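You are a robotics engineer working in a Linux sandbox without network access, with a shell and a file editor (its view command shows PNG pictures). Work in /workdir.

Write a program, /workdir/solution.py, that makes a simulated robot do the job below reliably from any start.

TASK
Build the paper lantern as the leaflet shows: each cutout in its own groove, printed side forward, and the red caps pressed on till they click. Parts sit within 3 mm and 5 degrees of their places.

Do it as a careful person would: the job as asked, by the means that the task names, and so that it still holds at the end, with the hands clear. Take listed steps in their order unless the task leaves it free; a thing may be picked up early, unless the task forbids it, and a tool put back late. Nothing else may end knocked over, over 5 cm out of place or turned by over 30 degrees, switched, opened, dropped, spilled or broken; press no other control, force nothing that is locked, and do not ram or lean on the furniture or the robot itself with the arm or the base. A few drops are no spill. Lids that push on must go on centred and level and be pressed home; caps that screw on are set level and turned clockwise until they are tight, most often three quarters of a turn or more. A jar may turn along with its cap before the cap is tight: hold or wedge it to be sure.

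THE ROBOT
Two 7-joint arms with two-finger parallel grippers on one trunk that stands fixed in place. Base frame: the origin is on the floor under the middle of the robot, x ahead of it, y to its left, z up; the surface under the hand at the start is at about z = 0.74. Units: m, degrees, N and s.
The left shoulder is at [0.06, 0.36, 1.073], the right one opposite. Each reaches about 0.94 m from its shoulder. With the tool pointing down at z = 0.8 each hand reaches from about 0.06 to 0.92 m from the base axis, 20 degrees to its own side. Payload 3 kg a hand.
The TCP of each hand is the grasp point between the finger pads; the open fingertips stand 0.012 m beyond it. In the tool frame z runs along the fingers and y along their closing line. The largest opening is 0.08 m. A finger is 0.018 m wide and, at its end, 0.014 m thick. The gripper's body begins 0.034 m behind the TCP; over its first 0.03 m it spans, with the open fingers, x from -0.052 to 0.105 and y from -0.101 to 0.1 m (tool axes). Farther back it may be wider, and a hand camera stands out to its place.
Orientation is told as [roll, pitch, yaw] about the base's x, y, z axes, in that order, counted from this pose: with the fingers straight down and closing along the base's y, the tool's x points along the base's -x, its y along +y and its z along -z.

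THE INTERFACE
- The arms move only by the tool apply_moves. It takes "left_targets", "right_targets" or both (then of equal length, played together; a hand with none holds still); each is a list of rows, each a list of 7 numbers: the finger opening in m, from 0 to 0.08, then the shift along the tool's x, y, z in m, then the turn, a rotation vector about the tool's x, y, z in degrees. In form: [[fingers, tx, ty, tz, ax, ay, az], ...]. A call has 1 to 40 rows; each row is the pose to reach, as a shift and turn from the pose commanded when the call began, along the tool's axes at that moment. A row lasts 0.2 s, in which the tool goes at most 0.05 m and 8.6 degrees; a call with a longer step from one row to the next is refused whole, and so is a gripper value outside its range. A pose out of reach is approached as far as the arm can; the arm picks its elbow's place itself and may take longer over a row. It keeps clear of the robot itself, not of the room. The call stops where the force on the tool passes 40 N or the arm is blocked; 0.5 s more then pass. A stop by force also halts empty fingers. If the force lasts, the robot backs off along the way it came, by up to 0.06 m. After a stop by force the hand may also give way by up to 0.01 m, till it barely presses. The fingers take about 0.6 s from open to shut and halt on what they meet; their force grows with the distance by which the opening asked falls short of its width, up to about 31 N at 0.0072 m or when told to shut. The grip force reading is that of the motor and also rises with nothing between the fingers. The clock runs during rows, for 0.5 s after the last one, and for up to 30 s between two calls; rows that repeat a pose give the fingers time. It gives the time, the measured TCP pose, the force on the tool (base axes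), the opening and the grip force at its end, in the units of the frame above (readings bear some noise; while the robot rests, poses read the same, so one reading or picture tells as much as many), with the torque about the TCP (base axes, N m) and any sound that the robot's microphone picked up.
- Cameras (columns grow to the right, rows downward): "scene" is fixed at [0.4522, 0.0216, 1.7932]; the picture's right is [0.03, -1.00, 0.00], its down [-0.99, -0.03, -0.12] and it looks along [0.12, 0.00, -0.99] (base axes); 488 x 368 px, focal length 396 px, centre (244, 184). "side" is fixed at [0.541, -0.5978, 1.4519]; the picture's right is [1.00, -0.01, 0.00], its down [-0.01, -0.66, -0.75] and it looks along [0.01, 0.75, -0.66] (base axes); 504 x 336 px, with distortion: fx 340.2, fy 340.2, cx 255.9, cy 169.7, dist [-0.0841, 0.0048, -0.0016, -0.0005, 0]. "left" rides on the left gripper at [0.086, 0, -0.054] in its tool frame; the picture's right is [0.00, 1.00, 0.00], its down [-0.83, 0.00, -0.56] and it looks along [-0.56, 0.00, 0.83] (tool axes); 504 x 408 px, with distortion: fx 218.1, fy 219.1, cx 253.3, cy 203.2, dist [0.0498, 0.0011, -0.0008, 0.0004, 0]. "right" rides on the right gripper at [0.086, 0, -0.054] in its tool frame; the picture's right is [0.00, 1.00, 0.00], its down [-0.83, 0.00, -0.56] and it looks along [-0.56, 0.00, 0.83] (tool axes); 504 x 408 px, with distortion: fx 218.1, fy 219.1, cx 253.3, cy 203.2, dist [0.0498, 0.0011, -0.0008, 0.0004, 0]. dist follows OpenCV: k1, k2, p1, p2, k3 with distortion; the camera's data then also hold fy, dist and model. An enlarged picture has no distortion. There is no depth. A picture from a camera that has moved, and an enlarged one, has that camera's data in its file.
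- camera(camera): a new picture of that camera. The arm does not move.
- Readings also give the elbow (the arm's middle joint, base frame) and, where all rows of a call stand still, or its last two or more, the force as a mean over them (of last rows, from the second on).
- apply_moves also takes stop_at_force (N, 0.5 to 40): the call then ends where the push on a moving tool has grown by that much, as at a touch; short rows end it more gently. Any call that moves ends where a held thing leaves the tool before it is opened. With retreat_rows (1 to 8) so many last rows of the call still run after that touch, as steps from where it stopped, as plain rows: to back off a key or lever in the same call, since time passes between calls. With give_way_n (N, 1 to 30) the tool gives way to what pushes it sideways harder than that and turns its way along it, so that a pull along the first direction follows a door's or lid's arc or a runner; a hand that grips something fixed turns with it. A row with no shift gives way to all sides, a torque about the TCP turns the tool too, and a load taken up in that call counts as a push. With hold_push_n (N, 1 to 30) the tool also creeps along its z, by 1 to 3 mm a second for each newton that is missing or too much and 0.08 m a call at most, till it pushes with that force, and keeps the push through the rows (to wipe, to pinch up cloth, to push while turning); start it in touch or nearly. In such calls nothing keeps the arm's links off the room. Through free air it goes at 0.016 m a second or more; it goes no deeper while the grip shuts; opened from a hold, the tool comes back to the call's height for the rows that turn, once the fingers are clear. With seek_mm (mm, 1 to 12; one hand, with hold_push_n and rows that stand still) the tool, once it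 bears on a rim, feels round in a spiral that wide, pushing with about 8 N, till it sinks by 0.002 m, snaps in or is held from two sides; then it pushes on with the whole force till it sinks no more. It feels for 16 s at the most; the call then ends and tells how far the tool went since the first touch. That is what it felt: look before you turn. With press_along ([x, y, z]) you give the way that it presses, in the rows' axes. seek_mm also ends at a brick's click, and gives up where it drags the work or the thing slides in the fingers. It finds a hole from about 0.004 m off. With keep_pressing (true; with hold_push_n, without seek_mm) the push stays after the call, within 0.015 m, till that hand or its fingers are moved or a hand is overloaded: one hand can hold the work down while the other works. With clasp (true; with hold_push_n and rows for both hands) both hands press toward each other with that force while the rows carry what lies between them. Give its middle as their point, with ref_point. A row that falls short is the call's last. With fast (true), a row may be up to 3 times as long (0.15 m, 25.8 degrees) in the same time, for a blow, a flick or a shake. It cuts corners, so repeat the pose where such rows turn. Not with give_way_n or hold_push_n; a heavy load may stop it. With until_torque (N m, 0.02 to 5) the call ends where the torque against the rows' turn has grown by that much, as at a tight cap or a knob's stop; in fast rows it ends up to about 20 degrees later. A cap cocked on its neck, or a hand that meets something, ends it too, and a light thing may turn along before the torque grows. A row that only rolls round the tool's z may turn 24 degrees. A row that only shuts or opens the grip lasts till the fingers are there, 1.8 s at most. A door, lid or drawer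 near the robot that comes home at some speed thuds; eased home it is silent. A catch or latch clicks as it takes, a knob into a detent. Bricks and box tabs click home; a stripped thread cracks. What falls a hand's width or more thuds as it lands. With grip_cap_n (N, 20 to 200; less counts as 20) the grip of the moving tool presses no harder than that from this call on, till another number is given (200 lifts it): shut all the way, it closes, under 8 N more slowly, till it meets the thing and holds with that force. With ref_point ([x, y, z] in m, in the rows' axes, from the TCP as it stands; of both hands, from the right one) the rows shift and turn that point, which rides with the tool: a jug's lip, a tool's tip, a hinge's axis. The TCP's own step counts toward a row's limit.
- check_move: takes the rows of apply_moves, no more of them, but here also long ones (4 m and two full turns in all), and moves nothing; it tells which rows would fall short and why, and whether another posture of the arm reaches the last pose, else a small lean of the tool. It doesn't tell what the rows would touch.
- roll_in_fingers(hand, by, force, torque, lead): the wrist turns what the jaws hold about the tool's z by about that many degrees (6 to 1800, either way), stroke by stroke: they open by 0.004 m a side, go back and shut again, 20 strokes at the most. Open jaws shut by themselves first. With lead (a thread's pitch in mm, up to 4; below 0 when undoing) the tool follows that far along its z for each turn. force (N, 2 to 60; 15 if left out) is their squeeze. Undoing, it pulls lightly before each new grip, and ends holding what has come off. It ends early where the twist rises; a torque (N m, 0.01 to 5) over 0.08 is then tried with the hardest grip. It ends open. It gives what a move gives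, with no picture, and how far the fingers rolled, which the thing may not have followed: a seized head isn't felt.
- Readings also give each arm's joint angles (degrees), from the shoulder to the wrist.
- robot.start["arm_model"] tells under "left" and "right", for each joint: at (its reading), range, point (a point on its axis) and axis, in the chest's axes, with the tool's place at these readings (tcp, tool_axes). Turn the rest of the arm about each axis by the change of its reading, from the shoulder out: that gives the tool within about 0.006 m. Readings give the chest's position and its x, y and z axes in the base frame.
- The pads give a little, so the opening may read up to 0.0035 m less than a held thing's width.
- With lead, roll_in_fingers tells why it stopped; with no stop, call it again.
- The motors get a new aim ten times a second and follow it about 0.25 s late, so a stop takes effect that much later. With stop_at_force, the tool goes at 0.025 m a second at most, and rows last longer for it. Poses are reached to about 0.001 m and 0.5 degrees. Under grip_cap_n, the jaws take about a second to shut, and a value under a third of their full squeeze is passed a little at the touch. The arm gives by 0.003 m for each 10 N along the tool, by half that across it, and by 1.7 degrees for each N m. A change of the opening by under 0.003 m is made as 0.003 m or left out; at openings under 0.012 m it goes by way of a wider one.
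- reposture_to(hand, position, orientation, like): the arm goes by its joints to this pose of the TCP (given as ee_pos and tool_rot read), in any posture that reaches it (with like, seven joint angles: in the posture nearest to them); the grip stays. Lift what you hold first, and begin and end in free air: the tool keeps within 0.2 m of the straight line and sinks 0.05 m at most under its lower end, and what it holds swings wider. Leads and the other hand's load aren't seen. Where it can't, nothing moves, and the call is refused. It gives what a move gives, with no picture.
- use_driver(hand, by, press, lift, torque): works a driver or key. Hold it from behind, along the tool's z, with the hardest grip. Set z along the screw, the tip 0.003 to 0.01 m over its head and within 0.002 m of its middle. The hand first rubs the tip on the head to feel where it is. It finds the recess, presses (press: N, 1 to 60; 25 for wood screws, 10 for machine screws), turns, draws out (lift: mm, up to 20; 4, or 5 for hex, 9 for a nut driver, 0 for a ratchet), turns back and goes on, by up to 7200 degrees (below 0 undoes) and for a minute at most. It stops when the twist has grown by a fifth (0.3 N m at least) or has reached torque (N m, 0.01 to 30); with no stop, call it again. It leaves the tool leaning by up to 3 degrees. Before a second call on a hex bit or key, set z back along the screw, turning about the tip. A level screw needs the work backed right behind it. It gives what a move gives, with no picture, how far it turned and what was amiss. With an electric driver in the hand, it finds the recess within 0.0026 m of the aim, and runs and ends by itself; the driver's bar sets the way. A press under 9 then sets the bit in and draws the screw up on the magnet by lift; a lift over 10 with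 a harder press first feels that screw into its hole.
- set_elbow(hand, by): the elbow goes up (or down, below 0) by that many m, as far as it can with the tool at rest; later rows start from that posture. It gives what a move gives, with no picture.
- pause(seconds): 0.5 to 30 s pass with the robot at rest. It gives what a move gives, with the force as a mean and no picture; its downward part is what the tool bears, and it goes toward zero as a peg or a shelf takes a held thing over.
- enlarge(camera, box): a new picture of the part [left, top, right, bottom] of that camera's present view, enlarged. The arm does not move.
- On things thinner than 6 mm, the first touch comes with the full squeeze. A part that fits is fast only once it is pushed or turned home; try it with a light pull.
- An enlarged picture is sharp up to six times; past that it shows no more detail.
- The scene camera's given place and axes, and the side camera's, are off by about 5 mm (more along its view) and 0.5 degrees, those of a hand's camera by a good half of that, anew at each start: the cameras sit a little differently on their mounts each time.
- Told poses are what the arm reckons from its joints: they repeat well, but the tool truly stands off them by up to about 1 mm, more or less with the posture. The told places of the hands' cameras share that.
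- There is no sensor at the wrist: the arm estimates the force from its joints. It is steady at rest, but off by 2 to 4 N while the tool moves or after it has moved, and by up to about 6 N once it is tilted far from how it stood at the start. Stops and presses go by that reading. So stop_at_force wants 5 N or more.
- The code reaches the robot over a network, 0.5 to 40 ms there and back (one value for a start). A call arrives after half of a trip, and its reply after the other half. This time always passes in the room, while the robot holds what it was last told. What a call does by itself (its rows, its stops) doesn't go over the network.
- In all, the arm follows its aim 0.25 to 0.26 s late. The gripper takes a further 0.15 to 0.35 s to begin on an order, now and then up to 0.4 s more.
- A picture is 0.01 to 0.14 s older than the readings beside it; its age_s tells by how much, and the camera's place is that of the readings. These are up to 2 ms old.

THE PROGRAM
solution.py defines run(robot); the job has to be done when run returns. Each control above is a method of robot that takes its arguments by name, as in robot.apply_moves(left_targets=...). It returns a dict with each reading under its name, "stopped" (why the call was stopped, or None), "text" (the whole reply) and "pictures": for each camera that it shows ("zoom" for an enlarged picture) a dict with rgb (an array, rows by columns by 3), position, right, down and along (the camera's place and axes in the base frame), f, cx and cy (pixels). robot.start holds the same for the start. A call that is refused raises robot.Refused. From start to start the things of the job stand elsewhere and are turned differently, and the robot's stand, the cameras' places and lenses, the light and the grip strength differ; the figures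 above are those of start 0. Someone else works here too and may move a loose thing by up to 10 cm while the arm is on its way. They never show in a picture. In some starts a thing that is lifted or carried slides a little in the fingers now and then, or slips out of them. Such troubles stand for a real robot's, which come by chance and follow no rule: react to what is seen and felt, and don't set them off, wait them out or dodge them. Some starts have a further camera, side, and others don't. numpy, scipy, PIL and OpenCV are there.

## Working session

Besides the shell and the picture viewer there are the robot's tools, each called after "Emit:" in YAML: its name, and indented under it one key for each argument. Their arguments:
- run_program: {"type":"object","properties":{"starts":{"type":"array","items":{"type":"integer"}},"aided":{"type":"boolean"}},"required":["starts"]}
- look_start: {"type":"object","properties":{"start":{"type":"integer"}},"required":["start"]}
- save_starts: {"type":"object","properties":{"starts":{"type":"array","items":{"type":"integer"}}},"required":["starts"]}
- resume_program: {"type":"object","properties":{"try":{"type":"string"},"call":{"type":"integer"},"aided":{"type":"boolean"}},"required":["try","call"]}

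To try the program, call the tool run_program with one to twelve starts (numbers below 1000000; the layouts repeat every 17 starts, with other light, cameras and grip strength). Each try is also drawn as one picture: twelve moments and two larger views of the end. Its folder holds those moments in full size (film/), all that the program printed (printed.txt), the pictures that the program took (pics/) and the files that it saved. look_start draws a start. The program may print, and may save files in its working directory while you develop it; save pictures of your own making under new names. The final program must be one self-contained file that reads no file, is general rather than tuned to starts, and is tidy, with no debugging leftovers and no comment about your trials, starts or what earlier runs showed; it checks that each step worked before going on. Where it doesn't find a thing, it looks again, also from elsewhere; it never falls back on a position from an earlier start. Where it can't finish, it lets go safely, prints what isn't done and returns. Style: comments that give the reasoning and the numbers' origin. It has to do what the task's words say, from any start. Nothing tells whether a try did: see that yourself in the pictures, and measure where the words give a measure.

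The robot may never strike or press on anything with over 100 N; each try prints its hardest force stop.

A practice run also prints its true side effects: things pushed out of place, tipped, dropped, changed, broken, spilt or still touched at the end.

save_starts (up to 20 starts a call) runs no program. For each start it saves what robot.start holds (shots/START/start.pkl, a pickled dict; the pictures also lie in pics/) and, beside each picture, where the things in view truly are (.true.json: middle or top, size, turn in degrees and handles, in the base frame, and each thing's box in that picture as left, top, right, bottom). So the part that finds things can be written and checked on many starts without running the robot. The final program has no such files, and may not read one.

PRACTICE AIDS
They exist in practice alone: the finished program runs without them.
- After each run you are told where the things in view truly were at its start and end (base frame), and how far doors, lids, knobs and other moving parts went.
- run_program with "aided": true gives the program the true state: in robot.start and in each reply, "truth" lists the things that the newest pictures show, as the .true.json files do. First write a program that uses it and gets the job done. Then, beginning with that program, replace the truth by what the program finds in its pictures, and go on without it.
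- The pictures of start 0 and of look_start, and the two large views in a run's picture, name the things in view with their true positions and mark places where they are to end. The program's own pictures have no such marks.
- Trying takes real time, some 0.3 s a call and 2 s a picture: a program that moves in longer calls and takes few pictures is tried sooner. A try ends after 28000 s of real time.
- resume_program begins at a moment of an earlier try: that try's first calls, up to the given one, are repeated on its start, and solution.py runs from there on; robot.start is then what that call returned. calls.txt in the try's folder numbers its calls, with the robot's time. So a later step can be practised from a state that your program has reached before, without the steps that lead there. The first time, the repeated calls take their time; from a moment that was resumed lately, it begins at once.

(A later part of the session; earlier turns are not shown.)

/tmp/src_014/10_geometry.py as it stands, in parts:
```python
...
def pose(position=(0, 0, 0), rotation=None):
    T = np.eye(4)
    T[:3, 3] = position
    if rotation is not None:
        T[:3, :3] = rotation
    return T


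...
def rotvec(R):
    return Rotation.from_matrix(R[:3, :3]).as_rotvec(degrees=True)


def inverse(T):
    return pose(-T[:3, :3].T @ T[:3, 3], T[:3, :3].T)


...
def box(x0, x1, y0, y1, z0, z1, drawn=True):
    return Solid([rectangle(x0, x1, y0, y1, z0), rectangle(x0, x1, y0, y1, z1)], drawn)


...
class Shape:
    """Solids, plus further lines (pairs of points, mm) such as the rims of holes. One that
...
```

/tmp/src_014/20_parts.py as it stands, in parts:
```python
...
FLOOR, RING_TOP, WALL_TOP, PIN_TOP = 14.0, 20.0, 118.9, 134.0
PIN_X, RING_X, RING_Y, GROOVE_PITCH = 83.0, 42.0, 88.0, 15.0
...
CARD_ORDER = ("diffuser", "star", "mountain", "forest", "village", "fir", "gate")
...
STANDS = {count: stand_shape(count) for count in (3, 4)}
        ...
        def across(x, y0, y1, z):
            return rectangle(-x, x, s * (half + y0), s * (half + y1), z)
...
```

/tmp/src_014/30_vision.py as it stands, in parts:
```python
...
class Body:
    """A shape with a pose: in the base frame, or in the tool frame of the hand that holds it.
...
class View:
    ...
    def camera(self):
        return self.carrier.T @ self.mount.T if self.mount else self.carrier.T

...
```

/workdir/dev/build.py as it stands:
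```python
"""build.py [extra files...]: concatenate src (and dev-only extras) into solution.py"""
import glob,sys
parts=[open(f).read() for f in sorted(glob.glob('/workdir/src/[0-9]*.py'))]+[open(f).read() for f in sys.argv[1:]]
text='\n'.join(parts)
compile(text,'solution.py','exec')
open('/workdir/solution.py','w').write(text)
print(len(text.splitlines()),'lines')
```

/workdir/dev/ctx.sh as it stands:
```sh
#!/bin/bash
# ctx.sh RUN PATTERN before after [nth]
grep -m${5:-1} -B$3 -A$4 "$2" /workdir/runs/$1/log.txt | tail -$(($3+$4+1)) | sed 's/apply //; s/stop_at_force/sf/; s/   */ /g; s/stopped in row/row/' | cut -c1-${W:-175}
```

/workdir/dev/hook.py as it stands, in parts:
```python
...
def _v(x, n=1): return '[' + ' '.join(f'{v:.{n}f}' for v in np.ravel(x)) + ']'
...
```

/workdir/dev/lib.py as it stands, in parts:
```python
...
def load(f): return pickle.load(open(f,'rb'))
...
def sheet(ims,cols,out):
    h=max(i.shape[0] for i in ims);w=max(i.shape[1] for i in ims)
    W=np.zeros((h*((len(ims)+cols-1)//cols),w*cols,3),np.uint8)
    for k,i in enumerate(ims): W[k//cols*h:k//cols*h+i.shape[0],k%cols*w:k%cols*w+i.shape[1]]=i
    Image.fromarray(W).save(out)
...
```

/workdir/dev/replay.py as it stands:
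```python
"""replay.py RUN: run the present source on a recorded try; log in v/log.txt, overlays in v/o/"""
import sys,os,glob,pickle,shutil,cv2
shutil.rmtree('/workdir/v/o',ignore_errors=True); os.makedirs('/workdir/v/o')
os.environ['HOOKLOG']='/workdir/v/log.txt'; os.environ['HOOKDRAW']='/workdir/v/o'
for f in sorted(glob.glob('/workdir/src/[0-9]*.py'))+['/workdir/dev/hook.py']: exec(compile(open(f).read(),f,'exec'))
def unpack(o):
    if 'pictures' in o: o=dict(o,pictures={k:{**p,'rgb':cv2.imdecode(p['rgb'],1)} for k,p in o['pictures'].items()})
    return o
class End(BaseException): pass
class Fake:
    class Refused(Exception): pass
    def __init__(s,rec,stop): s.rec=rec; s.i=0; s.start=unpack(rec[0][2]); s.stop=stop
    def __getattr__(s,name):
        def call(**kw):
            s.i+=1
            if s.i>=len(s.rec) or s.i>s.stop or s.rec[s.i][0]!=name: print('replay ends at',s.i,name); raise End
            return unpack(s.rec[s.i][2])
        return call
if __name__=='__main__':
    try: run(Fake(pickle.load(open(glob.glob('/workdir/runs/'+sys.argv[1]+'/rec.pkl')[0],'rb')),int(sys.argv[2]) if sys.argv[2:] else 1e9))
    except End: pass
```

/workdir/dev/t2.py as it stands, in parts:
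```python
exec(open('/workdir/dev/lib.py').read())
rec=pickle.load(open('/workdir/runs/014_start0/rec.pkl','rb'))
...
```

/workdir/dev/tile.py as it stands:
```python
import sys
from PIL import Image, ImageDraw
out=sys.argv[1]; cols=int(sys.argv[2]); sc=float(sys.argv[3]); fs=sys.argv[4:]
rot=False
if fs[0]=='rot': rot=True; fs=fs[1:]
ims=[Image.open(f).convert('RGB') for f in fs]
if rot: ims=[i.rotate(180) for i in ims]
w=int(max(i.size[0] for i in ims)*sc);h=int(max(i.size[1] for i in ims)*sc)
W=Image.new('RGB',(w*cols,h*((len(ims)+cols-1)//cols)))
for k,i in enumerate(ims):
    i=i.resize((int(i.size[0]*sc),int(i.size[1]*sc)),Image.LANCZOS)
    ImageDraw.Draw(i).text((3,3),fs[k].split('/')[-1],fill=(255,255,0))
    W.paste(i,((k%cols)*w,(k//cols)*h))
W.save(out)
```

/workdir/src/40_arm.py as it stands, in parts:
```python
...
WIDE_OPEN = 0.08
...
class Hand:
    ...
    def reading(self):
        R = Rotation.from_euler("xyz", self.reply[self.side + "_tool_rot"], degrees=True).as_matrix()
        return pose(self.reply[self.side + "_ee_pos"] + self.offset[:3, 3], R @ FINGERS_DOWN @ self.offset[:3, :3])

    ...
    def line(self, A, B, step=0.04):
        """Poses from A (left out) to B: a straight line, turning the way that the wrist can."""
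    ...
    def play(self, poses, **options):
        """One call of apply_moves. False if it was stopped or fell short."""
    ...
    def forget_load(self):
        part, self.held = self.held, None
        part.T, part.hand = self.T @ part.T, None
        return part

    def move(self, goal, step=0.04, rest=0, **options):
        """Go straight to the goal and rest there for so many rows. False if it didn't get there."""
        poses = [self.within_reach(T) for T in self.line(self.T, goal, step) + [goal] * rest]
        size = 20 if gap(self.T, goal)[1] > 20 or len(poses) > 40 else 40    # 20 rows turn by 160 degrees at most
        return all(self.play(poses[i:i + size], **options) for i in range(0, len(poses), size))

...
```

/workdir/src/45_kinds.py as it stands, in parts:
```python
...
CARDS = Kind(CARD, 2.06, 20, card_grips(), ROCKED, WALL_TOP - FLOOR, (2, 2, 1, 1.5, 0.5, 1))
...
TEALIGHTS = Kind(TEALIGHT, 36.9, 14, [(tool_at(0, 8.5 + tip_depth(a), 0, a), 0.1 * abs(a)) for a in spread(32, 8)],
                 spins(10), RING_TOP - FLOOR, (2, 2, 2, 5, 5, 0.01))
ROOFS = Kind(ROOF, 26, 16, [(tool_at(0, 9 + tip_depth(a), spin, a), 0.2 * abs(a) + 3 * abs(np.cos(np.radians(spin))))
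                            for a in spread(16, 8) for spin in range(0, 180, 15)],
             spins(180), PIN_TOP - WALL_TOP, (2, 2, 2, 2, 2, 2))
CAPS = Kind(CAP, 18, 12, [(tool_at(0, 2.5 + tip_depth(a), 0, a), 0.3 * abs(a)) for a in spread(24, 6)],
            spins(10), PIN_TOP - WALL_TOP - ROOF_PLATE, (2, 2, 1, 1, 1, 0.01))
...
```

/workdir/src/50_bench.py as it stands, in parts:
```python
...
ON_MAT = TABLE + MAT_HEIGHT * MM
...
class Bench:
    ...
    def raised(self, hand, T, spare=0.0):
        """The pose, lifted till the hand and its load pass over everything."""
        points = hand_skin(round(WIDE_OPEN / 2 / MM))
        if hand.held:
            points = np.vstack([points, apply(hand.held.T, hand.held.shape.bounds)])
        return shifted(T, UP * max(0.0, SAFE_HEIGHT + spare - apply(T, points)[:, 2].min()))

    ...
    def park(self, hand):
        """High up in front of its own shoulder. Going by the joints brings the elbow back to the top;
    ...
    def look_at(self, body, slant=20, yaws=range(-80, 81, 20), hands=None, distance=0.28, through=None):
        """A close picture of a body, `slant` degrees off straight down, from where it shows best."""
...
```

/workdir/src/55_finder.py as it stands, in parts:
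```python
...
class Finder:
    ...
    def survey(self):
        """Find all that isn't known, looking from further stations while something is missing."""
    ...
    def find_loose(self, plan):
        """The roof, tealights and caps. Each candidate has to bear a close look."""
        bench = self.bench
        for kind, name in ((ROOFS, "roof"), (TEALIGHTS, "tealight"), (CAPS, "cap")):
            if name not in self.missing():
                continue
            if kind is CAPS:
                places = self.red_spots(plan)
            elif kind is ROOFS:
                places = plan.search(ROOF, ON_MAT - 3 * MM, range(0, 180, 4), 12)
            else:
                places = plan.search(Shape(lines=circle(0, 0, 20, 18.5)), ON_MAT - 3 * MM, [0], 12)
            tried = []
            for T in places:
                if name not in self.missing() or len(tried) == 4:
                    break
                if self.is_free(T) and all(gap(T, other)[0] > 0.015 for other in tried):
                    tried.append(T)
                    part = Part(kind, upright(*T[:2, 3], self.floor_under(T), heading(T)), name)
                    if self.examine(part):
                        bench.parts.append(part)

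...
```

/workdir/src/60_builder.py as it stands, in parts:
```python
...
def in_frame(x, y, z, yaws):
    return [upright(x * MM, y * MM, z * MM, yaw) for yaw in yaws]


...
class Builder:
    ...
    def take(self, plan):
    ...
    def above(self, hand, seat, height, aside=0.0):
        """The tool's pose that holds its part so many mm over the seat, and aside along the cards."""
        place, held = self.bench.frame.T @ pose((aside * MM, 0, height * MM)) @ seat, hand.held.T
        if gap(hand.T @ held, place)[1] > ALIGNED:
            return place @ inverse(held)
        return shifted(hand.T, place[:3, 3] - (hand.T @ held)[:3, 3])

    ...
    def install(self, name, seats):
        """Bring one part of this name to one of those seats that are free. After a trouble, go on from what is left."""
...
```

```bash
cd /workdir; ls shots | head -3; python - <<'E'
import json,glob
f=glob.glob('shots/0/**/*scene*.true.json',recursive=True)[0]
d=json.load(open(f))
for t in (d if isinstance(d,list) else d.get('things',d))[:3]: print(t)
E
python dev/replay.py 017_start50 300 >/dev/null; python dev/replay.py 017_start50 320 | tail -1; python dev/tile.py v/a.png 2 0.6 v/o/284.jpg v/o/287.jpg v/o/318.jpg v/o/319.jpg
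```

```text
0
1
10
{'name': 'lantern frame', 'centre': [0.642, 0.12, 0.815], 'size': [0.186, 0.172, 0.134], 'yaw': -90.0, 'tilt': 0, 'foot_top_z': [0.748, 0.882], 'box': [166, 123, 246, 190]}
{'name': 'gate cutout', 'centre': [0.735, -0.1, 0.806], 'size': [0.15, 0.002, 0.104], 'yaw': -90.0, 'tilt': 0, 'foot_top_z': [0.754, 0.858], 'box': [265, 112, 330, 126]}
{'name': 'fir cutout', 'centre': [0.695, 0.34, 0.806], 'size': [0.15, 0.002, 0.104], 'yaw': -90.0, 'tilt': 0, 'foot_top_z': [0.754, 0.858], 'box': [84, 123, 156, 136]}
replay ends at 321 enlarge
```

View /workdir/v/a.png

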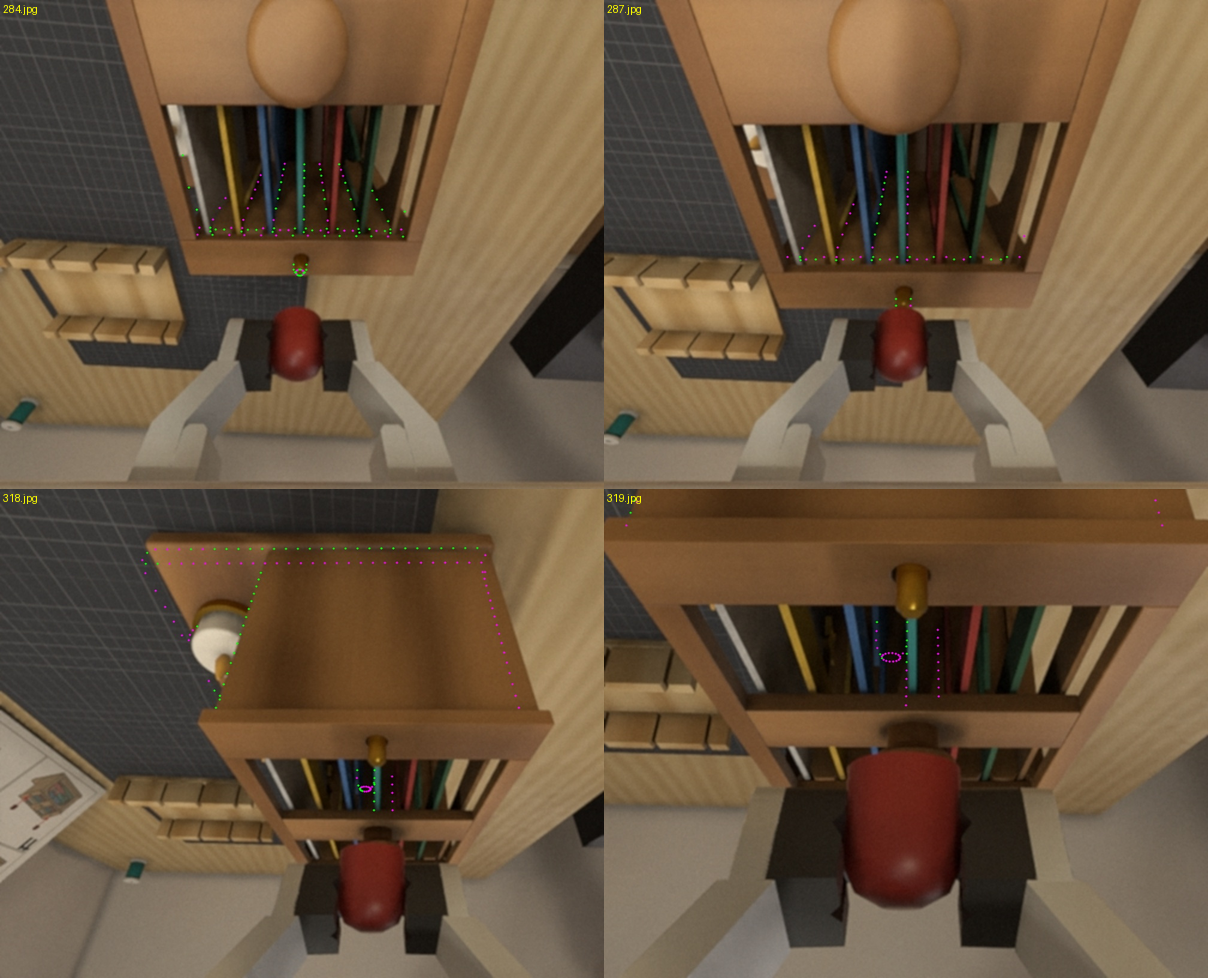

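```bash
cd /workdir; cp -r src /tmp/src_017; cat > dev/state.py <<'E'
# ---- development only: save the bench and views for offline work ----
def _dump_view(v):
    side=[h.side for h in _ST['bench'].hands if h.mount is v.mount][0]
    return dict(png=cv2.imencode('.png',np.ascontiguousarray(v.rgb))[1],f=v.f,centre=v.centre,carrier=v.carrier.T,side=side,half=v.blockers[0].shape.solids[1].corners[0,1] if v.blockers else None)
def _dump_bench(b):
    kinds={id(CARDS):'CARDS',id(TEALIGHTS):'TEALIGHTS',id(ROOFS):'ROOFS',id(CAPS):'CAPS'}
    return dict(mounts={h.side:h.mount.T for h in b.hands},bases={h.side:h.base for h in b.hands},frame=b.frame.T,mat=b.mat.T,keep_out=b.keep_out.T,
        stands=[(3 if s.shape is STANDS[3] else 4,s.T) for s in b.stands],
        parts=[dict(kind=kinds[id(p.kind)],name=p.name,T=p.T,seat=p.seat,slot=p.slot,stand=b.stands.index(p.stand) if p.stand else None,colour=getattr(p,'colour',None)) for p in b.parts])
E
cat > dev/drop.py <<'E'
# ---- development only: let parts fall on their way, to see how they land ----
def _build(self):
    bench=_ST['bench']=self.bench; robot=bench.left.robot
    rng=np.random.default_rng(int(abs(robot.start['left_ee_pos'][0])*1e4+abs(robot.start['right_ee_pos'][2])*1e7+robot.start['pictures']['left']['rgb'].sum()))
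    first=[]; ov=self.finder.overviews
    def spy():
        for v in ov():
            if not first: first.extend(v)
            yield v
    self.finder.overviews=spy
    self.finder.survey()
    out=dict(first=[_dump_view(v) for v in first],bench0=_dump_bench(bench),drops=[])
    grooves=[(name,in_frame(0,(3-i)*GROOVE_PITCH,FLOOR,[0])) for i,name in enumerate(CARD_ORDER)]
    k=int(rng.integers(0,5))
    for name,seats in grooves[:k]: self.install(name,seats)
    for name,seats in grooves[k:k+3]:
        try:
            plan=self.plan([p for p in bench.parts if p.name==name],seats); hand,part=plan.hand,plan.part
            rise=bench.rise
            def norise(h,spare=0.):
                if not h.held: rise(h,spare)
            bench.rise=norise
            self.take(plan); bench.rise=rise
            top=bench.raised(hand,hand.T); over=bench.raised(hand,self.above(hand,plan.seat,part.kind.entry+6))
            up=hand.line(hand.T,top,0.025); across=hand.line(top,over)
            u=rng.random()
            if u<.25: poses=up[:int(rng.integers(2,len(up)+1))]; hand.play(poses[:-1]); rest=poses[-1:]*2; where='lift %d/%d'%(len(poses),len(up))
            else:
                hand.play(up); i=int(rng.integers(0,len(across))); where='across %d/%d'%(i,len(across))
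                if i>3: hand.move(across[i-3])
                rest=(across+across[-1:]*2)[max(0,i-2) if i>3 else 0:i+3]
            back=inverse(hand.T); hand.forget_load()
            rows=[[0.0 if j<len(rest)-3 else 0.014,*map(float,(back@T)[:3,3]),*map(float,rotvec(back@T))] for j,T in enumerate(map(hand.within_reach,rest))]
            hand.reply=robot.apply_moves(**{hand.side+'_targets':rows}); hand.opening=0.014; hand.T=hand.reading(); at=hand.T@inverse(plan.grasp)
            bench.parts.remove(part)
            bench.rise(hand,0.05); hand.opening=WIDE_OPEN
            for views in ov(): break
            bench.park(bench.left); bench.park(bench.right)
            truth={t['name']+str(t['centre']):t for c in ('scene',) for t in robot.camera(camera=c).get('truth',[])}
            me=[t for t in truth.values() if t['name'].startswith(name)]
            print(name,where,'from',_v(at[:3,3]*1000,0),'->',[(t['centre'],t['yaw'],t['tilt'],t['foot_top_z']) for t in me])
            near=[]
            for yaw in (-50,0,50):
                c=np.array(me[0]['centre']) if me else at[:3,3]
                try: near.append(bench.look_at(Body(Shape([box(-110,110,-110,110,0,60)]),pose((c[0],c[1],ON_MAT)),name='spot'),25,[yaw],distance=0.36))
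                except Trouble: pass
            out['drops'].append(dict(name=name,at=at,truth=list(truth.values()),bench=_dump_bench(bench),colour=part.colour,views=[_dump_view(v) for v in views],near=[_dump_view(v) for v in near]))
        except Trouble as t:
            print('trouble',t); break
        finally: _pk.dump(out,open('drops.pkl','wb'))
Builder.build=_build
E
python dev/build.py dev/hook.py dev/state.py dev/drop.py
```

```text
1754 lines
```

Emit:
run_program:
  starts: [0,1,3,4,5,8,10,11,13,14]
  aided: true

```text
start 0: the program ran to its end; ended at 253 s after 158 calls; force stops 0; side effects: none; picture: runs/018_start0/film.png
truly, at the start (base frame, m): lantern frame middle [0.642, 0.12, 0.815], turned -90.0 degrees; gate cutout middle [0.735, -0.1, 0.806], turned -90.0 degrees; fir cutout middle [0.695, 0.34, 0.806], turned -90.0 degrees; village cutout middle [0.775, -0.1, 0.806], turned -90.0 degrees; forest cutout middle [0.775, 0.34, 0.806], turned -90.0 degrees; mountain cutout middle [0.695, -0.1, 0.806], turned -90.0 degrees; star cutout middle [0.737, 0.34, 0.806], turned -90.0 degrees; diffuser sheet middle [0.815, 0.34, 0.806], turned -90.0 degrees; roof frame middle [0.534, 0.344, 0.763], turned 159.0 degrees; battery tealight middle [0.537, -0.193, 0.767], turned -117.0 degrees; battery tealight middle [0.6, -0.16, 0.767], turned 60.0 degrees; pin cap middle [0.549, -0.063, 0.758], turned -24.0 degrees; pin cap middle [0.699, -0.225, 0.758], turned 92.0 degrees; card stand middle [0.735, -0.1, 0.764], turned -90.0 degrees; project board middle [0.69, 0.12, 0.744], turned -90.0 degrees; card stand middle [0.755, 0.34, 0.764], turned -90.0 degrees
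truly, at the end (base frame, m): lantern frame middle [0.642, 0.12, 0.815], turned -90.0 degrees; gate cutout middle [0.735, -0.1, 0.806], turned -90.0 degrees; fir cutout middle [0.695, 0.34, 0.806], turned -90.0 degrees; village cutout middle [0.775, -0.1, 0.806], turned -90.0 degrees; forest cutout middle [0.645, 0.15, 0.868], turned -55.0 degrees; mountain cutout middle [0.695, -0.098, 0.806], turned -90.0 degrees; star cutout middle [0.737, 0.34, 0.806], turned -90.0 degrees; diffuser sheet middle [0.658, 0.12, 0.814], turned -90.0 degrees; roof frame middle [0.534, 0.344, 0.763], turned 159.0 degrees; battery tealight middle [0.537, -0.193, 0.767], turned -117.0 degrees; battery tealight middle [0.6, -0.16, 0.767], turned 60.0 degrees; pin cap middle [0.549, -0.063, 0.758], turned -24.0 degrees; pin cap middle [0.699, -0.225, 0.758], turned 92.0 degrees; project board middle [0.69, 0.12, 0.744], turned -90.0 degrees; card stand middle [0.735, -0.1, 0.764], turned -90.0 degrees; napkin middle [0.393, -0.619, 0.761], its own corners [[0.403, -0.575, 0.74], [0.446, -0.665, 0.747], [0.327, -0.732, 0.74], [0.28, -0.566, 0.74]], 35% lying open
star lift 4/7 from [736 340 844] -> [([0.737, 0.34, 0.806], -90.0, 2, [0.754, 0.858])]
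mountain lift 3/7 from [696 -100 822] -> [([0.695, -0.098, 0.806], -90.0, 0, [0.754, 0.858])]
forest across 4/7 from [614 119 913] -> [([0.645, 0.15, 0.868], -55.0, 90, [0.866, 0.869])]

start 1: the program ran to its end; ended at 349 s after 221 calls; force stops 0; side effects: none; picture: runs/018_start1/film.png
truly, at the start (base frame, m): lantern frame middle [0.595, 0.012, 0.815], turned -17.0 degrees; gate cutout middle [0.73, -0.2, 0.806], turned -90.0 degrees; fir cutout middle [0.691, 0.24, 0.806], turned -90.0 degrees; village cutout middle [0.77, -0.2, 0.806], turned -90.0 degrees; forest cutout middle [0.771, 0.24, 0.806], turned -90.0 degrees; mountain cutout middle [0.69, -0.2, 0.806], turned -90.0 degrees; star cutout middle [0.733, 0.24, 0.806], turned -90.0 degrees; diffuser sheet middle [0.811, 0.239, 0.806], turned -90.0 degrees; roof frame middle [0.543, 0.32, 0.763], turned -88.0 degrees; battery tealight middle [0.532, -0.236, 0.767], turned -143.0 degrees; battery tealight middle [0.527, -0.322, 0.767], turned 3.0 degrees; pin cap middle [0.6, -0.265, 0.758], turned -164.0 degrees; pin cap middle [0.648, -0.261, 0.758], turned -103.0 degrees; card stand middle [0.751, 0.24, 0.764], turned -90.0 degrees; card stand middle [0.73, -0.2, 0.764], turned -90.0 degrees; project board middle [0.685, 0.02, 0.744], turned -90.0 degrees
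truly, at the end (base frame, m): lantern frame middle [0.595, 0.012, 0.815], turned -17.0 degrees; gate cutout middle [0.732, -0.201, 0.806], turned -90.0 degrees; fir cutout middle [0.663, 0.104, 0.761], turned -31.0 degrees; village cutout middle [0.724, -0.178, 0.839], turned -120.0 degrees; forest cutout middle [0.562, -0.091, 0.786], turned -28.0 degrees; mountain cutout middle [0.591, -0.002, 0.814], turned -17.0 degrees; star cutout middle [0.596, 0.013, 0.814], turned -17.0 degrees; diffuser sheet middle [0.6, 0.027, 0.814], turned -17.0 degrees; roof frame middle [0.543, 0.32, 0.763], turned -88.0 degrees; battery tealight middle [0.532, -0.236, 0.767], turned -143.0 degrees; battery tealight middle [0.527, -0.322, 0.767], turned 3.0 degrees; pin cap middle [0.6, -0.265, 0.758], turned -164.0 degrees; pin cap middle [0.648, -0.261, 0.758], turned -103.0 degrees; project board middle [0.685, 0.02, 0.744], turned -90.0 degrees; card stand middle [0.75, 0.24, 0.764], turned -90.0 degrees; card stand middle [0.73, -0.2, 0.764], turned -90.0 degrees
Trying again, since the diffuser caught 84 mm short of its seat.
forest across 8/10 from [587 -16 913] -> [([0.562, -0.091, 0.786], -28.0, 111, [0.74, 0.833])]
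village across 3/10 from [656 -96 912] -> [([0.724, -0.178, 0.839], -120.0, 59, [0.754, 0.923])]
fir across 5/10 from [603 12 912] -> [([0.663, 0.104, 0.761], -31.0, 103, [0.748, 0.774])]

start 3: the program ran to its end; ended at 228 s after 137 calls; force stops 0; side effects: none; picture: runs/018_start3/film.png
truly, at the start (base frame, m): lantern frame middle [0.594, 0.042, 0.815], turned -90.0 degrees; gate cutout middle [0.735, -0.2, 0.806], turned -90.0 degrees; fir cutout middle [0.695, 0.24, 0.806], turned -90.0 degrees; village cutout middle [0.775, -0.2, 0.806], turned -90.0 degrees; forest cutout middle [0.775, 0.24, 0.806], turned -90.0 degrees; mountain cutout middle [0.695, -0.2, 0.806], turned -90.0 degrees; star cutout middle [0.737, 0.24, 0.806], turned -90.0 degrees; diffuser sheet middle [0.815, 0.24, 0.806], turned -90.0 degrees; roof frame middle [0.537, 0.258, 0.763], turned 62.0 degrees; battery tealight middle [0.558, -0.145, 0.767], turned -134.0 degrees; battery tealight middle [0.539, -0.208, 0.767], turned 62.0 degrees; pin cap middle [0.61, -0.213, 0.758], turned 1.0 degrees; pin cap middle [0.653, -0.292, 0.758], turned -139.0 degrees; card stand middle [0.755, 0.24, 0.764], turned -90.0 degrees; project board middle [0.69, 0.02, 0.744], turned -90.0 degrees; card stand middle [0.735, -0.2, 0.764], turned -90.0 degrees
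truly, at the end (base frame, m): lantern frame middle [0.594, 0.042, 0.815], turned -89.0 degrees; gate cutout middle [0.735, -0.2, 0.806], turned -90.0 degrees; fir cutout middle [0.695, 0.24, 0.806], turned -90.0 degrees; village cutout middle [0.775, -0.2, 0.806], turned -90.0 degrees; forest cutout middle [0.775, 0.24, 0.806], turned -90.0 degrees; mountain cutout middle [0.6, 0.039, 0.887], turned -101.0 degrees; star cutout middle [0.653, 0.145, 0.787], turned -73.0 degrees; diffuser sheet middle [0.599, 0.041, 0.883], turned -101.0 degrees; roof frame middle [0.537, 0.258, 0.763], turned 62.0 degrees; battery tealight middle [0.558, -0.145, 0.767], turned -134.0 degrees; battery tealight middle [0.539, -0.208, 0.767], turned 62.0 degrees; pin cap middle [0.61, -0.213, 0.758], turned 1.0 degrees; pin cap middle [0.653, -0.292, 0.758], turned -139.0 degrees; project board middle [0.69, 0.02, 0.744], turned -90.0 degrees; card stand middle [0.735, -0.2, 0.764], turned -90.0 degrees; card stand middle [0.755, 0.24, 0.764], turned -90.0 degrees
diffuser across 7/8 from [611 43 911] -> [([0.608, 0.043, 0.886], -90.0, 30, [0.804, 0.969])]
star across 1/7 from [656 127 913] -> [([0.653, 0.145, 0.787], -73.0, 42, [0.748, 0.826])]
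mountain across 5/7 from [580 41 913] -> [([0.6, 0.039, 0.887], -101.0, 31, [0.806, 0.967])]

start 4: the program ran to its end; ended at 266 s after 160 calls; force stops 0; side effects: none; picture: runs/018_start4/film.png
truly, at the start (base frame, m): lantern frame middle [0.677, 0.064, 0.815], turned -112.0 degrees; gate cutout middle [0.785, -0.15, 0.806], turned -90.0 degrees; fir cutout middle [0.745, 0.29, 0.806], turned -90.0 degrees; village cutout middle [0.825, -0.15, 0.806], turned -90.0 degrees; forest cutout middle [0.825, 0.29, 0.806], turned -90.0 degrees; mountain cutout middle [0.745, -0.15, 0.806], turned -90.0 degrees; star cutout middle [0.787, 0.29, 0.806], turned -90.0 degrees; diffuser sheet middle [0.865, 0.29, 0.806], turned -90.0 degrees; roof frame middle [0.606, 0.298, 0.763], turned -99.0 degrees; battery tealight middle [0.567, -0.146, 0.764], turned -126.0 degrees; battery tealight middle [0.649, -0.259, 0.767], turned 94.0 degrees; pin cap middle [0.595, -0.096, 0.758], turned -115.0 degrees; pin cap middle [0.867, -0.229, 0.758], turned -80.0 degrees; project board middle [0.74, 0.07, 0.744], turned -90.0 degrees; card stand middle [0.805, 0.29, 0.764], turned -90.0 degrees; card stand middle [0.785, -0.15, 0.764], turned -90.0 degrees
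truly, at the end (base frame, m): lantern frame middle [0.677, 0.064, 0.815], turned -112.0 degrees; gate cutout middle [0.785, -0.15, 0.806], turned -90.0 degrees; fir cutout middle [0.744, 0.29, 0.806], turned -90.0 degrees; village cutout middle [0.825, -0.15, 0.806], turned -90.0 degrees; forest cutout middle [0.655, 0.079, 0.887], turned -109.0 degrees; mountain cutout middle [0.693, -0.091, 0.771], turned -123.0 degrees; star cutout middle [0.654, 0.135, 0.834], turned -101.0 degrees; diffuser sheet middle [0.692, 0.057, 0.814], turned -112.0 degrees; roof frame middle [0.606, 0.298, 0.763], turned -99.0 degrees; battery tealight middle [0.567, -0.146, 0.764], turned -126.0 degrees; battery tealight middle [0.649, -0.259, 0.767], turned 94.0 degrees; pin cap middle [0.595, -0.096, 0.758], turned -115.0 degrees; pin cap middle [0.867, -0.229, 0.758], turned -80.0 degrees; project board middle [0.74, 0.07, 0.744], turned -90.0 degrees; card stand middle [0.785, -0.15, 0.764], turned -90.0 degrees; card stand middle [0.804, 0.29, 0.764], turned -90.0 degrees
star across 3/7 from [691 98 913] -> [([0.658, 0.151, 0.868], -105.0, 90, [0.867, 0.869])]
mountain across 0/6 from [705 -39 912] -> [([0.693, -0.091, 0.771], -123.0, 104, [0.748, 0.794])]
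forest across 5/7 from [648 76 912] -> [([0.655, 0.079, 0.887], -109.0, 33, [0.803, 0.972])]

start 5: the program ran to its end; ended at 324 s after 203 calls; force stops 0; side effects: none; picture: runs/018_start5/film.png
truly, at the start (base frame, m): lantern frame middle [0.593, 0.017, 0.815], turned 162.0 degrees; gate cutout middle [0.735, -0.2, 0.806], turned -90.0 degrees; fir cutout middle [0.695, 0.24, 0.806], turned -90.0 degrees; village cutout middle [0.775, -0.2, 0.806], turned -90.0 degrees; forest cutout middle [0.775, 0.24, 0.806], turned -90.0 degrees; mountain cutout middle [0.695, -0.2, 0.806], turned -90.0 degrees; star cutout middle [0.737, 0.24, 0.806], turned -90.0 degrees; diffuser sheet middle [0.815, 0.24, 0.806], turned -90.0 degrees; roof frame middle [0.509, 0.23, 0.762], turned -17.0 degrees; battery tealight middle [0.52, -0.26, 0.765], turned 8.0 degrees; battery tealight middle [0.532, -0.144, 0.767], turned 101.0 degrees; pin cap middle [0.531, -0.308, 0.758], turned -2.0 degrees; pin cap middle [0.653, -0.158, 0.758], turned -112.0 degrees; card stand middle [0.755, 0.24, 0.764], turned -90.0 degrees; card stand middle [0.735, -0.2, 0.764], turned -90.0 degrees; project board middle [0.69, 0.02, 0.744], turned -90.0 degrees
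truly, at the end (base frame, m): lantern frame middle [0.593, 0.017, 0.815], turned 162.0 degrees; gate cutout middle [0.736, -0.2, 0.806], turned -91.0 degrees; fir cutout middle [0.695, 0.244, 0.806], turned -90.0 degrees; village cutout middle [0.775, -0.2, 0.806], turned -90.0 degrees; forest cutout middle [0.723, 0.121, 0.758], turned 170.0 degrees; mountain cutout middle [0.598, 0.031, 0.814], turned 162.0 degrees; star cutout middle [0.593, 0.016, 0.814], turned 162.0 degrees; diffuser sheet middle [0.588, 0.002, 0.814], turned 161.0 degrees; roof frame middle [0.509, 0.23, 0.762], turned -17.0 degrees; battery tealight middle [0.52, -0.26, 0.765], turned 8.0 degrees; battery tealight middle [0.532, -0.144, 0.767], turned 101.0 degrees; pin cap middle [0.531, -0.308, 0.758], turned -2.0 degrees; pin cap middle [0.653, -0.158, 0.758], turned -112.0 degrees; card stand middle [0.755, 0.24, 0.764], turned -90.0 degrees; project board middle [0.69, 0.02, 0.744], turned -90.0 degrees; leaflet middle [0.97, 0.02, 0.873], turned -90.0 degrees
forest across 3/14 from [696 154 913] -> [([0.723, 0.121, 0.758], 170.0, 80, [0.748, 0.768])]
village lift 2/7 from [775 -198 799] -> [([0.775, -0.2, 0.806], -90.0, 0, [0.754, 0.858])]
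fir lift 2/7 from [695 242 799] -> [([0.695, 0.244, 0.806], -90.0, 0, [0.754, 0.858])]

start 8: the program ran to its end; ended at 127 s after 71 calls; force stops 0; side effects: none; picture: runs/018_start8/film.png
truly, at the start (base frame, m): lantern frame middle [0.642, 0.12, 0.815], turned -90.0 degrees; gate cutout middle [0.735, -0.1, 0.806], turned -90.0 degrees; fir cutout middle [0.695, 0.34, 0.806], turned -90.0 degrees; village cutout middle [0.775, -0.1, 0.806], turned -90.0 degrees; forest cutout middle [0.775, 0.34, 0.806], turned -90.0 degrees; mountain cutout middle [0.695, -0.1, 0.806], turned -90.0 degrees; star cutout middle [0.737, 0.34, 0.806], turned -90.0 degrees; diffuser sheet middle [0.815, 0.34, 0.806], turned -90.0 degrees; roof frame middle [0.507, 0.363, 0.762], turned -15.0 degrees; battery tealight middle [0.59, -0.213, 0.767], turned 59.0 degrees; battery tealight middle [0.457, -0.003, 0.759], turned 157.0 degrees; pin cap middle [0.463, -0.063, 0.75], turned -67.0 degrees; pin cap middle [0.708, -0.227, 0.758], turned -160.0 degrees; project board middle [0.69, 0.12, 0.744], turned -90.0 degrees; card stand middle [0.735, -0.1, 0.764], turned -90.0 degrees; card stand middle [0.755, 0.34, 0.764], turned -90.0 degrees
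truly, at the end (base frame, m): lantern frame middle [0.642, 0.12, 0.815], turned -90.0 degrees; gate cutout middle [0.735, -0.1, 0.806], turned -90.0 degrees; fir cutout middle [0.695, 0.34, 0.806], turned -90.0 degrees; village cutout middle [0.775, -0.1, 0.806], turned -90.0 degrees; forest cutout middle [0.775, 0.34, 0.806], turned -90.0 degrees; mountain cutout middle [0.695, -0.1, 0.806], turned -90.0 degrees; star cutout middle [0.737, 0.34, 0.806], turned -90.0 degrees; diffuser sheet middle [0.813, 0.34, 0.806], turned -90.0 degrees; roof frame middle [0.507, 0.363, 0.762], turned -15.0 degrees; battery tealight middle [0.59, -0.213, 0.767], turned 59.0 degrees; battery tealight middle [0.457, -0.003, 0.759], turned 157.0 degrees; pin cap middle [0.463, -0.063, 0.75], turned -67.0 degrees; pin cap middle [0.708, -0.227, 0.758], turned -160.0 degrees; card stand middle [0.735, -0.1, 0.764], turned -90.0 degrees; project board middle [0.69, 0.12, 0.744], turned -90.0 degrees
Trying again, since the diffuser slipped out of the fingers.
card lost

start 10: the program ran to its end; ended at 292 s after 181 calls; force stops 0; side effects: none; picture: runs/018_start10/film.png
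truly, at the start (base frame, m): lantern frame middle [0.692, 0.12, 0.815], turned -90.0 degrees; gate cutout middle [0.785, -0.1, 0.806], turned -90.0 degrees; fir cutout middle [0.745, 0.34, 0.806], turned -90.0 degrees; village cutout middle [0.825, -0.1, 0.806], turned -90.0 degrees; forest cutout middle [0.825, 0.34, 0.806], turned -90.0 degrees; mountain cutout middle [0.745, -0.1, 0.806], turned -90.0 degrees; star cutout middle [0.787, 0.34, 0.806], turned -90.0 degrees; diffuser sheet middle [0.865, 0.34, 0.806], turned -90.0 degrees; roof frame middle [0.566, 0.349, 0.762], turned -154.0 degrees; battery tealight middle [0.472, -0.048, 0.759], turned -124.0 degrees; battery tealight middle [0.64, -0.069, 0.767], turned 146.0 degrees; pin cap middle [0.476, -0.182, 0.75], turned -9.0 degrees; pin cap middle [0.736, -0.268, 0.758], turned -101.0 degrees; card stand middle [0.805, 0.34, 0.764], turned -90.0 degrees; project board middle [0.74, 0.12, 0.744], turned -90.0 degrees
truly, at the end (base frame, m): lantern frame middle [0.692, 0.12, 0.815], turned -90.0 degrees; gate cutout middle [0.785, -0.1, 0.806], turned -90.0 degrees; fir cutout middle [0.745, 0.34, 0.806], turned -90.0 degrees; village cutout middle [0.824, -0.099, 0.806], turned -91.0 degrees; forest cutout middle [0.766, 0.265, 0.811], turned -97.0 degrees; mountain cutout middle [0.694, -0.099, 0.777], turned -92.0 degrees; star cutout middle [0.693, 0.12, 0.814], turned -90.0 degrees; diffuser sheet middle [0.708, 0.12, 0.814], turned -90.0 degrees; roof frame middle [0.566, 0.349, 0.762], turned -154.0 degrees; battery tealight middle [0.472, -0.048, 0.759], turned -124.0 degrees; battery tealight middle [0.639, -0.069, 0.767], turned 146.0 degrees; pin cap middle [0.476, -0.182, 0.75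], turned -9.0 degrees; pin cap middle [0.736, -0.268, 0.758], turned -101.0 degrees; card stand middle [0.785, -0.1, 0.764], turned -90.0 degrees; project board middle [0.74, 0.12, 0.744], turned -90.0 degrees; leaflet middle [1.02, 0.12, 0.873], turned -90.0 degrees
mountain lift 5/7 from [746 -101 866] -> [([0.694, -0.099, 0.777], -92.0, 97, [0.769, 0.784])]
forest across 0/7 from [756 245 911] -> [([0.766, 0.265, 0.811], -97.0, 51, [0.748, 0.874])]
village lift 2/7 from [826 -100 799] -> [([0.824, -0.099, 0.806], -91.0, 0, [0.754, 0.858])]

start 11: the program ran to its end; ended at 290 s after 175 calls; force stops 0; side effects: none; picture: runs/018_start11/film.png
truly, at the start (base frame, m): lantern frame middle [0.545, 0.254, 0.815], turned 103.0 degrees; gate cutout middle [0.742, -0.05, 0.806], turned -90.0 degrees; fir cutout middle [0.703, 0.39, 0.806], turned -90.0 degrees; village cutout middle [0.782, -0.05, 0.806], turned -90.0 degrees; forest cutout middle [0.783, 0.39, 0.806], turned -90.0 degrees; mountain cutout middle [0.702, -0.05, 0.806], turned -90.0 degrees; star cutout middle [0.745, 0.39, 0.806], turned -90.0 degrees; diffuser sheet middle [0.823, 0.39, 0.806], turned -90.0 degrees; roof frame middle [0.56, 0.459, 0.763], turned 15.0 degrees; battery tealight middle [0.59, 0.052, 0.767], turned 167.0 degrees; battery tealight middle [0.561, -0.018, 0.767], turned 10.0 degrees; pin cap middle [0.561, -0.067, 0.758], turned 12.0 degrees; pin cap middle [0.746, -0.151, 0.758], turned 21.0 degrees; napkin middle [0.393, -0.569, 0.761], its own corners [[0.404, -0.524, 0.74], [0.447, -0.615, 0.747], [0.327, -0.682, 0.74], [0.28, -0.516, 0.74]], 35% lying open; napkin middle [0.608, -0.582, 0.763], its own corners [[0.628, -0.554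, 0.742], [0.66, -0.623, 0.76], [0.683, -0.635, 0.786], [0.515, -0.648, 0.74]], 27% lying open; card stand middle [0.763, 0.39, 0.764], turned -90.0 degrees
truly, at the end (base frame, m): lantern frame middle [0.545, 0.254, 0.815], turned 103.0 degrees; gate cutout middle [0.741, -0.05, 0.806], turned -90.0 degrees; fir cutout middle [0.701, 0.39, 0.806], turned -90.0 degrees; village cutout middle [0.781, -0.05, 0.806], turned -90.0 degrees; forest cutout middle [0.813, 0.326, 0.778], turned -84.0 degrees; mountain cutout middle [0.691, 0.163, 0.789], turned 15.0 degrees; star cutout middle [0.598, 0.267, 0.791], turned -77.0 degrees; diffuser sheet middle [0.53, 0.251, 0.814], turned 103.0 degrees; roof frame middle [0.56, 0.459, 0.763], turned 15.0 degrees; battery tealight middle [0.59, 0.052, 0.767], turned 167.0 degrees; battery tealight middle [0.561, -0.018, 0.767], turned 10.0 degrees; pin cap middle [0.561, -0.067, 0.758], turned 12.0 degrees; pin cap middle [0.746, -0.151, 0.758], turned 21.0 degrees; card stand middle [0.762, 0.39, 0.764], turned -90.0 degrees; leaflet middle [0.97, 0.17, 0.873], turned -90.0 degrees; project board middle [0.697, 0.17, 0.744], turned -90.0 degrees
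star across 6/21 from [670 335 911] -> [([0.598, 0.267, 0.791], -77.0, 90, [0.762, 0.819])]
mountain across 15/31 from [674 141 925] -> [([0.691, 0.163, 0.789], 15.0, 39, [0.748, 0.83])]
forest across 5/21 from [714 344 912] -> [([0.813, 0.326, 0.778], -84.0, 90, [0.748, 0.809])]

start 13: the program ran to its end; ended at 299 s after 180 calls; force stops 0; side effects: none; picture: runs/018_start13/film.png
truly, at the start (base frame, m): lantern frame middle [0.596, 0.118, 0.815], turned 167.0 degrees; gate cutout middle [0.785, -0.15, 0.806], turned -90.0 degrees; fir cutout middle [0.745, 0.29, 0.806], turned -90.0 degrees; village cutout middle [0.825, -0.15, 0.806], turned -90.0 degrees; forest cutout middle [0.825, 0.29, 0.806], turned -90.0 degrees; mountain cutout middle [0.745, -0.15, 0.806], turned -90.0 degrees; star cutout middle [0.787, 0.29, 0.806], turned -90.0 degrees; diffuser sheet middle [0.865, 0.29, 0.806], turned -90.0 degrees; roof frame middle [0.563, 0.349, 0.762], turned 136.0 degrees; battery tealight middle [0.515, -0.152, 0.759], turned -104.0 degrees; battery tealight middle [0.611, -0.268, 0.767], turned -17.0 degrees; pin cap middle [0.609, -0.07, 0.758], turned -9.0 degrees; pin cap middle [0.796, -0.294, 0.758], turned 148.0 degrees; project board middle [0.74, 0.07, 0.744], turned -90.0 degrees; card stand middle [0.805, 0.29, 0.764], turned -90.0 degrees; card stand middle [0.785, -0.15, 0.764], turned -90.0 degrees
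truly, at the end (base frame, m): lantern frame middle [0.596, 0.118, 0.815], turned 167.0 degrees; gate cutout middle [0.785, -0.15, 0.806], turned -90.0 degrees; fir cutout middle [0.743, 0.29, 0.806], turned -90.0 degrees; village cutout middle [0.652, 0.139, 0.86], turned -162.0 degrees; forest cutout middle [0.767, 0.271, 0.825], turned -110.0 degrees; mountain cutout middle [0.516, 0.079, 0.81], turned -124.0 degrees; star cutout middle [0.596, 0.117, 0.814], turned 167.0 degrees; diffuser sheet middle [0.591, 0.103, 0.814], turned 167.0 degrees; roof frame middle [0.563, 0.349, 0.762], turned 136.0 degrees; battery tealight middle [0.515, -0.152, 0.759], turned -104.0 degrees; battery tealight middle [0.611, -0.268, 0.767], turned -17.0 degrees; pin cap middle [0.609, -0.07, 0.758], turned -9.0 degrees; pin cap middle [0.796, -0.294, 0.758], turned 148.0 degrees; project board middle [0.74, 0.07, 0.744], turned -90.0 degrees; card stand middle [0.804, 0.29, 0.764], turned -90.0 degrees; card stand middle [0.785, -0.15, 0.764], turned -90.0 degrees
mountain across 9/13 from [611 110 912] -> [([0.516, 0.079, 0.81], -124.0, 81, [0.74, 0.88])]
forest across 1/13 from [752 243 913] -> [([0.767, 0.271, 0.825], -110.0, 22, [0.754, 0.895])]
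village across 8/13 from [641 115 911] -> [([0.652, 0.139, 0.86], -162.0, 116, [0.826, 0.894])]

start 14: the program ran to its end; ended at 170 s after 101 calls; force stops 0; side effects: none; picture: runs/018_start14/film.png
truly, at the start (base frame, m): lantern frame middle [0.642, 0.068, 0.815], turned -89.0 degrees; gate cutout middle [0.737, -0.151, 0.806], turned -89.0 degrees; fir cutout middle [0.692, 0.288, 0.806], turned -89.0 degrees; village cutout middle [0.777, -0.151, 0.806], turned -89.0 degrees; forest cutout middle [0.772, 0.289, 0.806], turned -89.0 degrees; mountain cutout middle [0.697, -0.152, 0.806], turned -89.0 degrees; star cutout middle [0.734, 0.289, 0.806], turned -89.0 degrees; diffuser sheet middle [0.812, 0.289, 0.806], turned -89.0 degrees; roof frame middle [0.519, 0.303, 0.762], turned -175.0 degrees; battery tealight middle [0.559, -0.086, 0.767], turned -83.0 degrees; battery tealight middle [0.454, -0.172, 0.759], turned 151.0 degrees; pin cap middle [0.536, -0.171, 0.758], turned -111.0 degrees; pin cap middle [0.692, -0.301, 0.758], turned -95.0 degrees; card stand middle [0.752, 0.289, 0.764], turned -89.0 degrees; project board middle [0.69, 0.068, 0.744], turned -89.0 degrees; card stand middle [0.737, -0.151, 0.764], turned -89.0 degrees
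truly, at the end (base frame, m): lantern frame middle [0.642, 0.068, 0.815], turned -89.0 degrees; gate cutout middle [0.737, -0.151, 0.806], turned -89.0 degrees; fir cutout middle [0.693, 0.288, 0.806], turned -89.0 degrees; village cutout middle [0.777, -0.151, 0.806], turned -89.0 degrees; forest cutout middle [0.772, 0.289, 0.806], turned -89.0 degrees; mountain cutout middle [0.697, -0.152, 0.806], turned -89.0 degrees; star cutout middle [0.735, 0.289, 0.806], turned -89.0 degrees; diffuser sheet middle [0.72, 0.236, 0.826], turned -89.0 degrees; roof frame middle [0.519, 0.303, 0.762], turned -175.0 degrees; battery tealight middle [0.559, -0.086, 0.767], turned -83.0 degrees; battery tealight middle [0.454, -0.172, 0.759], turned 151.0 degrees; pin cap middle [0.536, -0.171, 0.758], turned -111.0 degrees; pin cap middle [0.692, -0.301, 0.758], turned -95.0 degrees; card stand middle [0.752, 0.289, 0.764], turned -89.0 degrees; project board middle [0.69, 0.068, 0.744], turned -89.0 degrees; leaflet middle [0.97, 0.07, 0.873], turned -90.0 degrees
diffuser across 1/7 from [725 165 912] -> [([0.72, 0.236, 0.826], -89.0, 151, [0.78, 0.872])]
trouble the star isn't where it was
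```

```bash
cd /workdir; cat > dev/dropsheet.py <<'E'
exec(open('/workdir/dev/lib.py').read())
ims=[]
for f in sorted(glob.glob('runs/018_*/drops.pkl')):
    D=load(f)
    for i,d in enumerate(D['drops']):
        t=[t for t in d['truth'] if t['name'].startswith(d['name'])]
        if t and t[0]['tilt']<3: continue
        v=d['near'][1]; im=cv2.resize(cv2.imdecode(v['png'],1),(336,272),interpolation=cv2.INTER_AREA)[::-1,::-1].copy()
        cv2.putText(im,'%s.%d %s'%(f.split('start')[1].split('/')[0],i,d['name']),(4,14),0,.5,(255,255,0),1); ims.append(im)
print(len(ims)); sheet(ims,5,'v/a.png')
E
python dev/dropsheet.py; W=220 dev/ctx.sh 018_start8 slipped 3 0;  W=220 dev/ctx.sh 018_start1 caught 12 0
```

```text
20
 60 106.3 l 3 [22.1 0.1 -0.6 25.2] {'sf': 8.0} -> [813.0 354.6 854.6] F [0.8 -0.2 -0.1] w 22.6 g 0 
 61 107.5 l 1 [0.0 0.0 0.0 0.0] -> [813.0 354.6 854.5] F [0.8 -0.2 -0.1] w 1.5 g 35 
 62 109.5 l 7 [0.0 0.1 2.9 -158.7] -> [812.7 355.0 1013.3] F [1.0 -0.3 -1.1] w 0.0 g 24 row 7 (left hand): the held thing left the tool
 62 109.5 TROUBLE the diffuser slipped out of the fingers
 68 116.2 fit [67, 68] frame 0.93/988 moved [-0.2 -0.1 0.1][0.1 0.1 -0.0] at [586.6 -15.4 747.3] -17.1 tilt 0.1
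 68 116.2 fit [68] corners 1.00/6 moved [0.1 0.0 -0.1][-0.0 -0.0 0.0] at [-14.7 0.0 101.8] 180.0 tilt 0.1
 69 119.1 l 4 [0.0 0.9 1.4 40.3] {'sf': 8.0} -> [586.2 31.6 974.0] F [-1.5 1.3 0.2] w 1.3 g 41 
 69 119.1 off seat [0.4 0.6 110.8][0.0 -0.2 -0.0]
 71 119.1 fit [70, 71] frame 0.94/929 moved [-0.1 -0.0 -0.1][0.0 -0.0 0.0] at [586.5 -15.4 747.2] -17.1 tilt 0.1
 71 119.1 fit [71] corners 1.00/6 moved [0.1 0.0 -0.1][-0.0 -0.1 0.0] at [-14.7 0.0 101.8] 180.0 tilt 0.1
 72 120.4 l 2 [0.0 0.5 -0.8 1.0] -> [586.4 30.9 973.0] F [-1.8 1.5 0.0] w 1.3 g 41 
 72 120.4 off seat [0.7 0.2 109.9][0.0 -0.2 -0.0]
 73 121.9 l 19 [0.0 0.7 -0.1 94.1] {'sf': 8.0} -> [585.9 30.5 962.9] F [-0.2 1.3 -0.4] w 1.3 g 41 row 5 (left hand): touch
 73 121.9 off seat [0.7 -0.2 99.8][0.1 -0.4 -0.0]
 74 122.9 l 2 [0.0 -0.1 0.0 -11.1] -> [586.0 30.9 973.3] F [-1.2 1.7 -1.0] w 1.3 g 41 
 74 122.9 off seat [0.7 0.3 110.2][0.1 -0.4 -0.0]
 74 122.9 TROUBLE the diffuser caught 84 mm short of its seat
```

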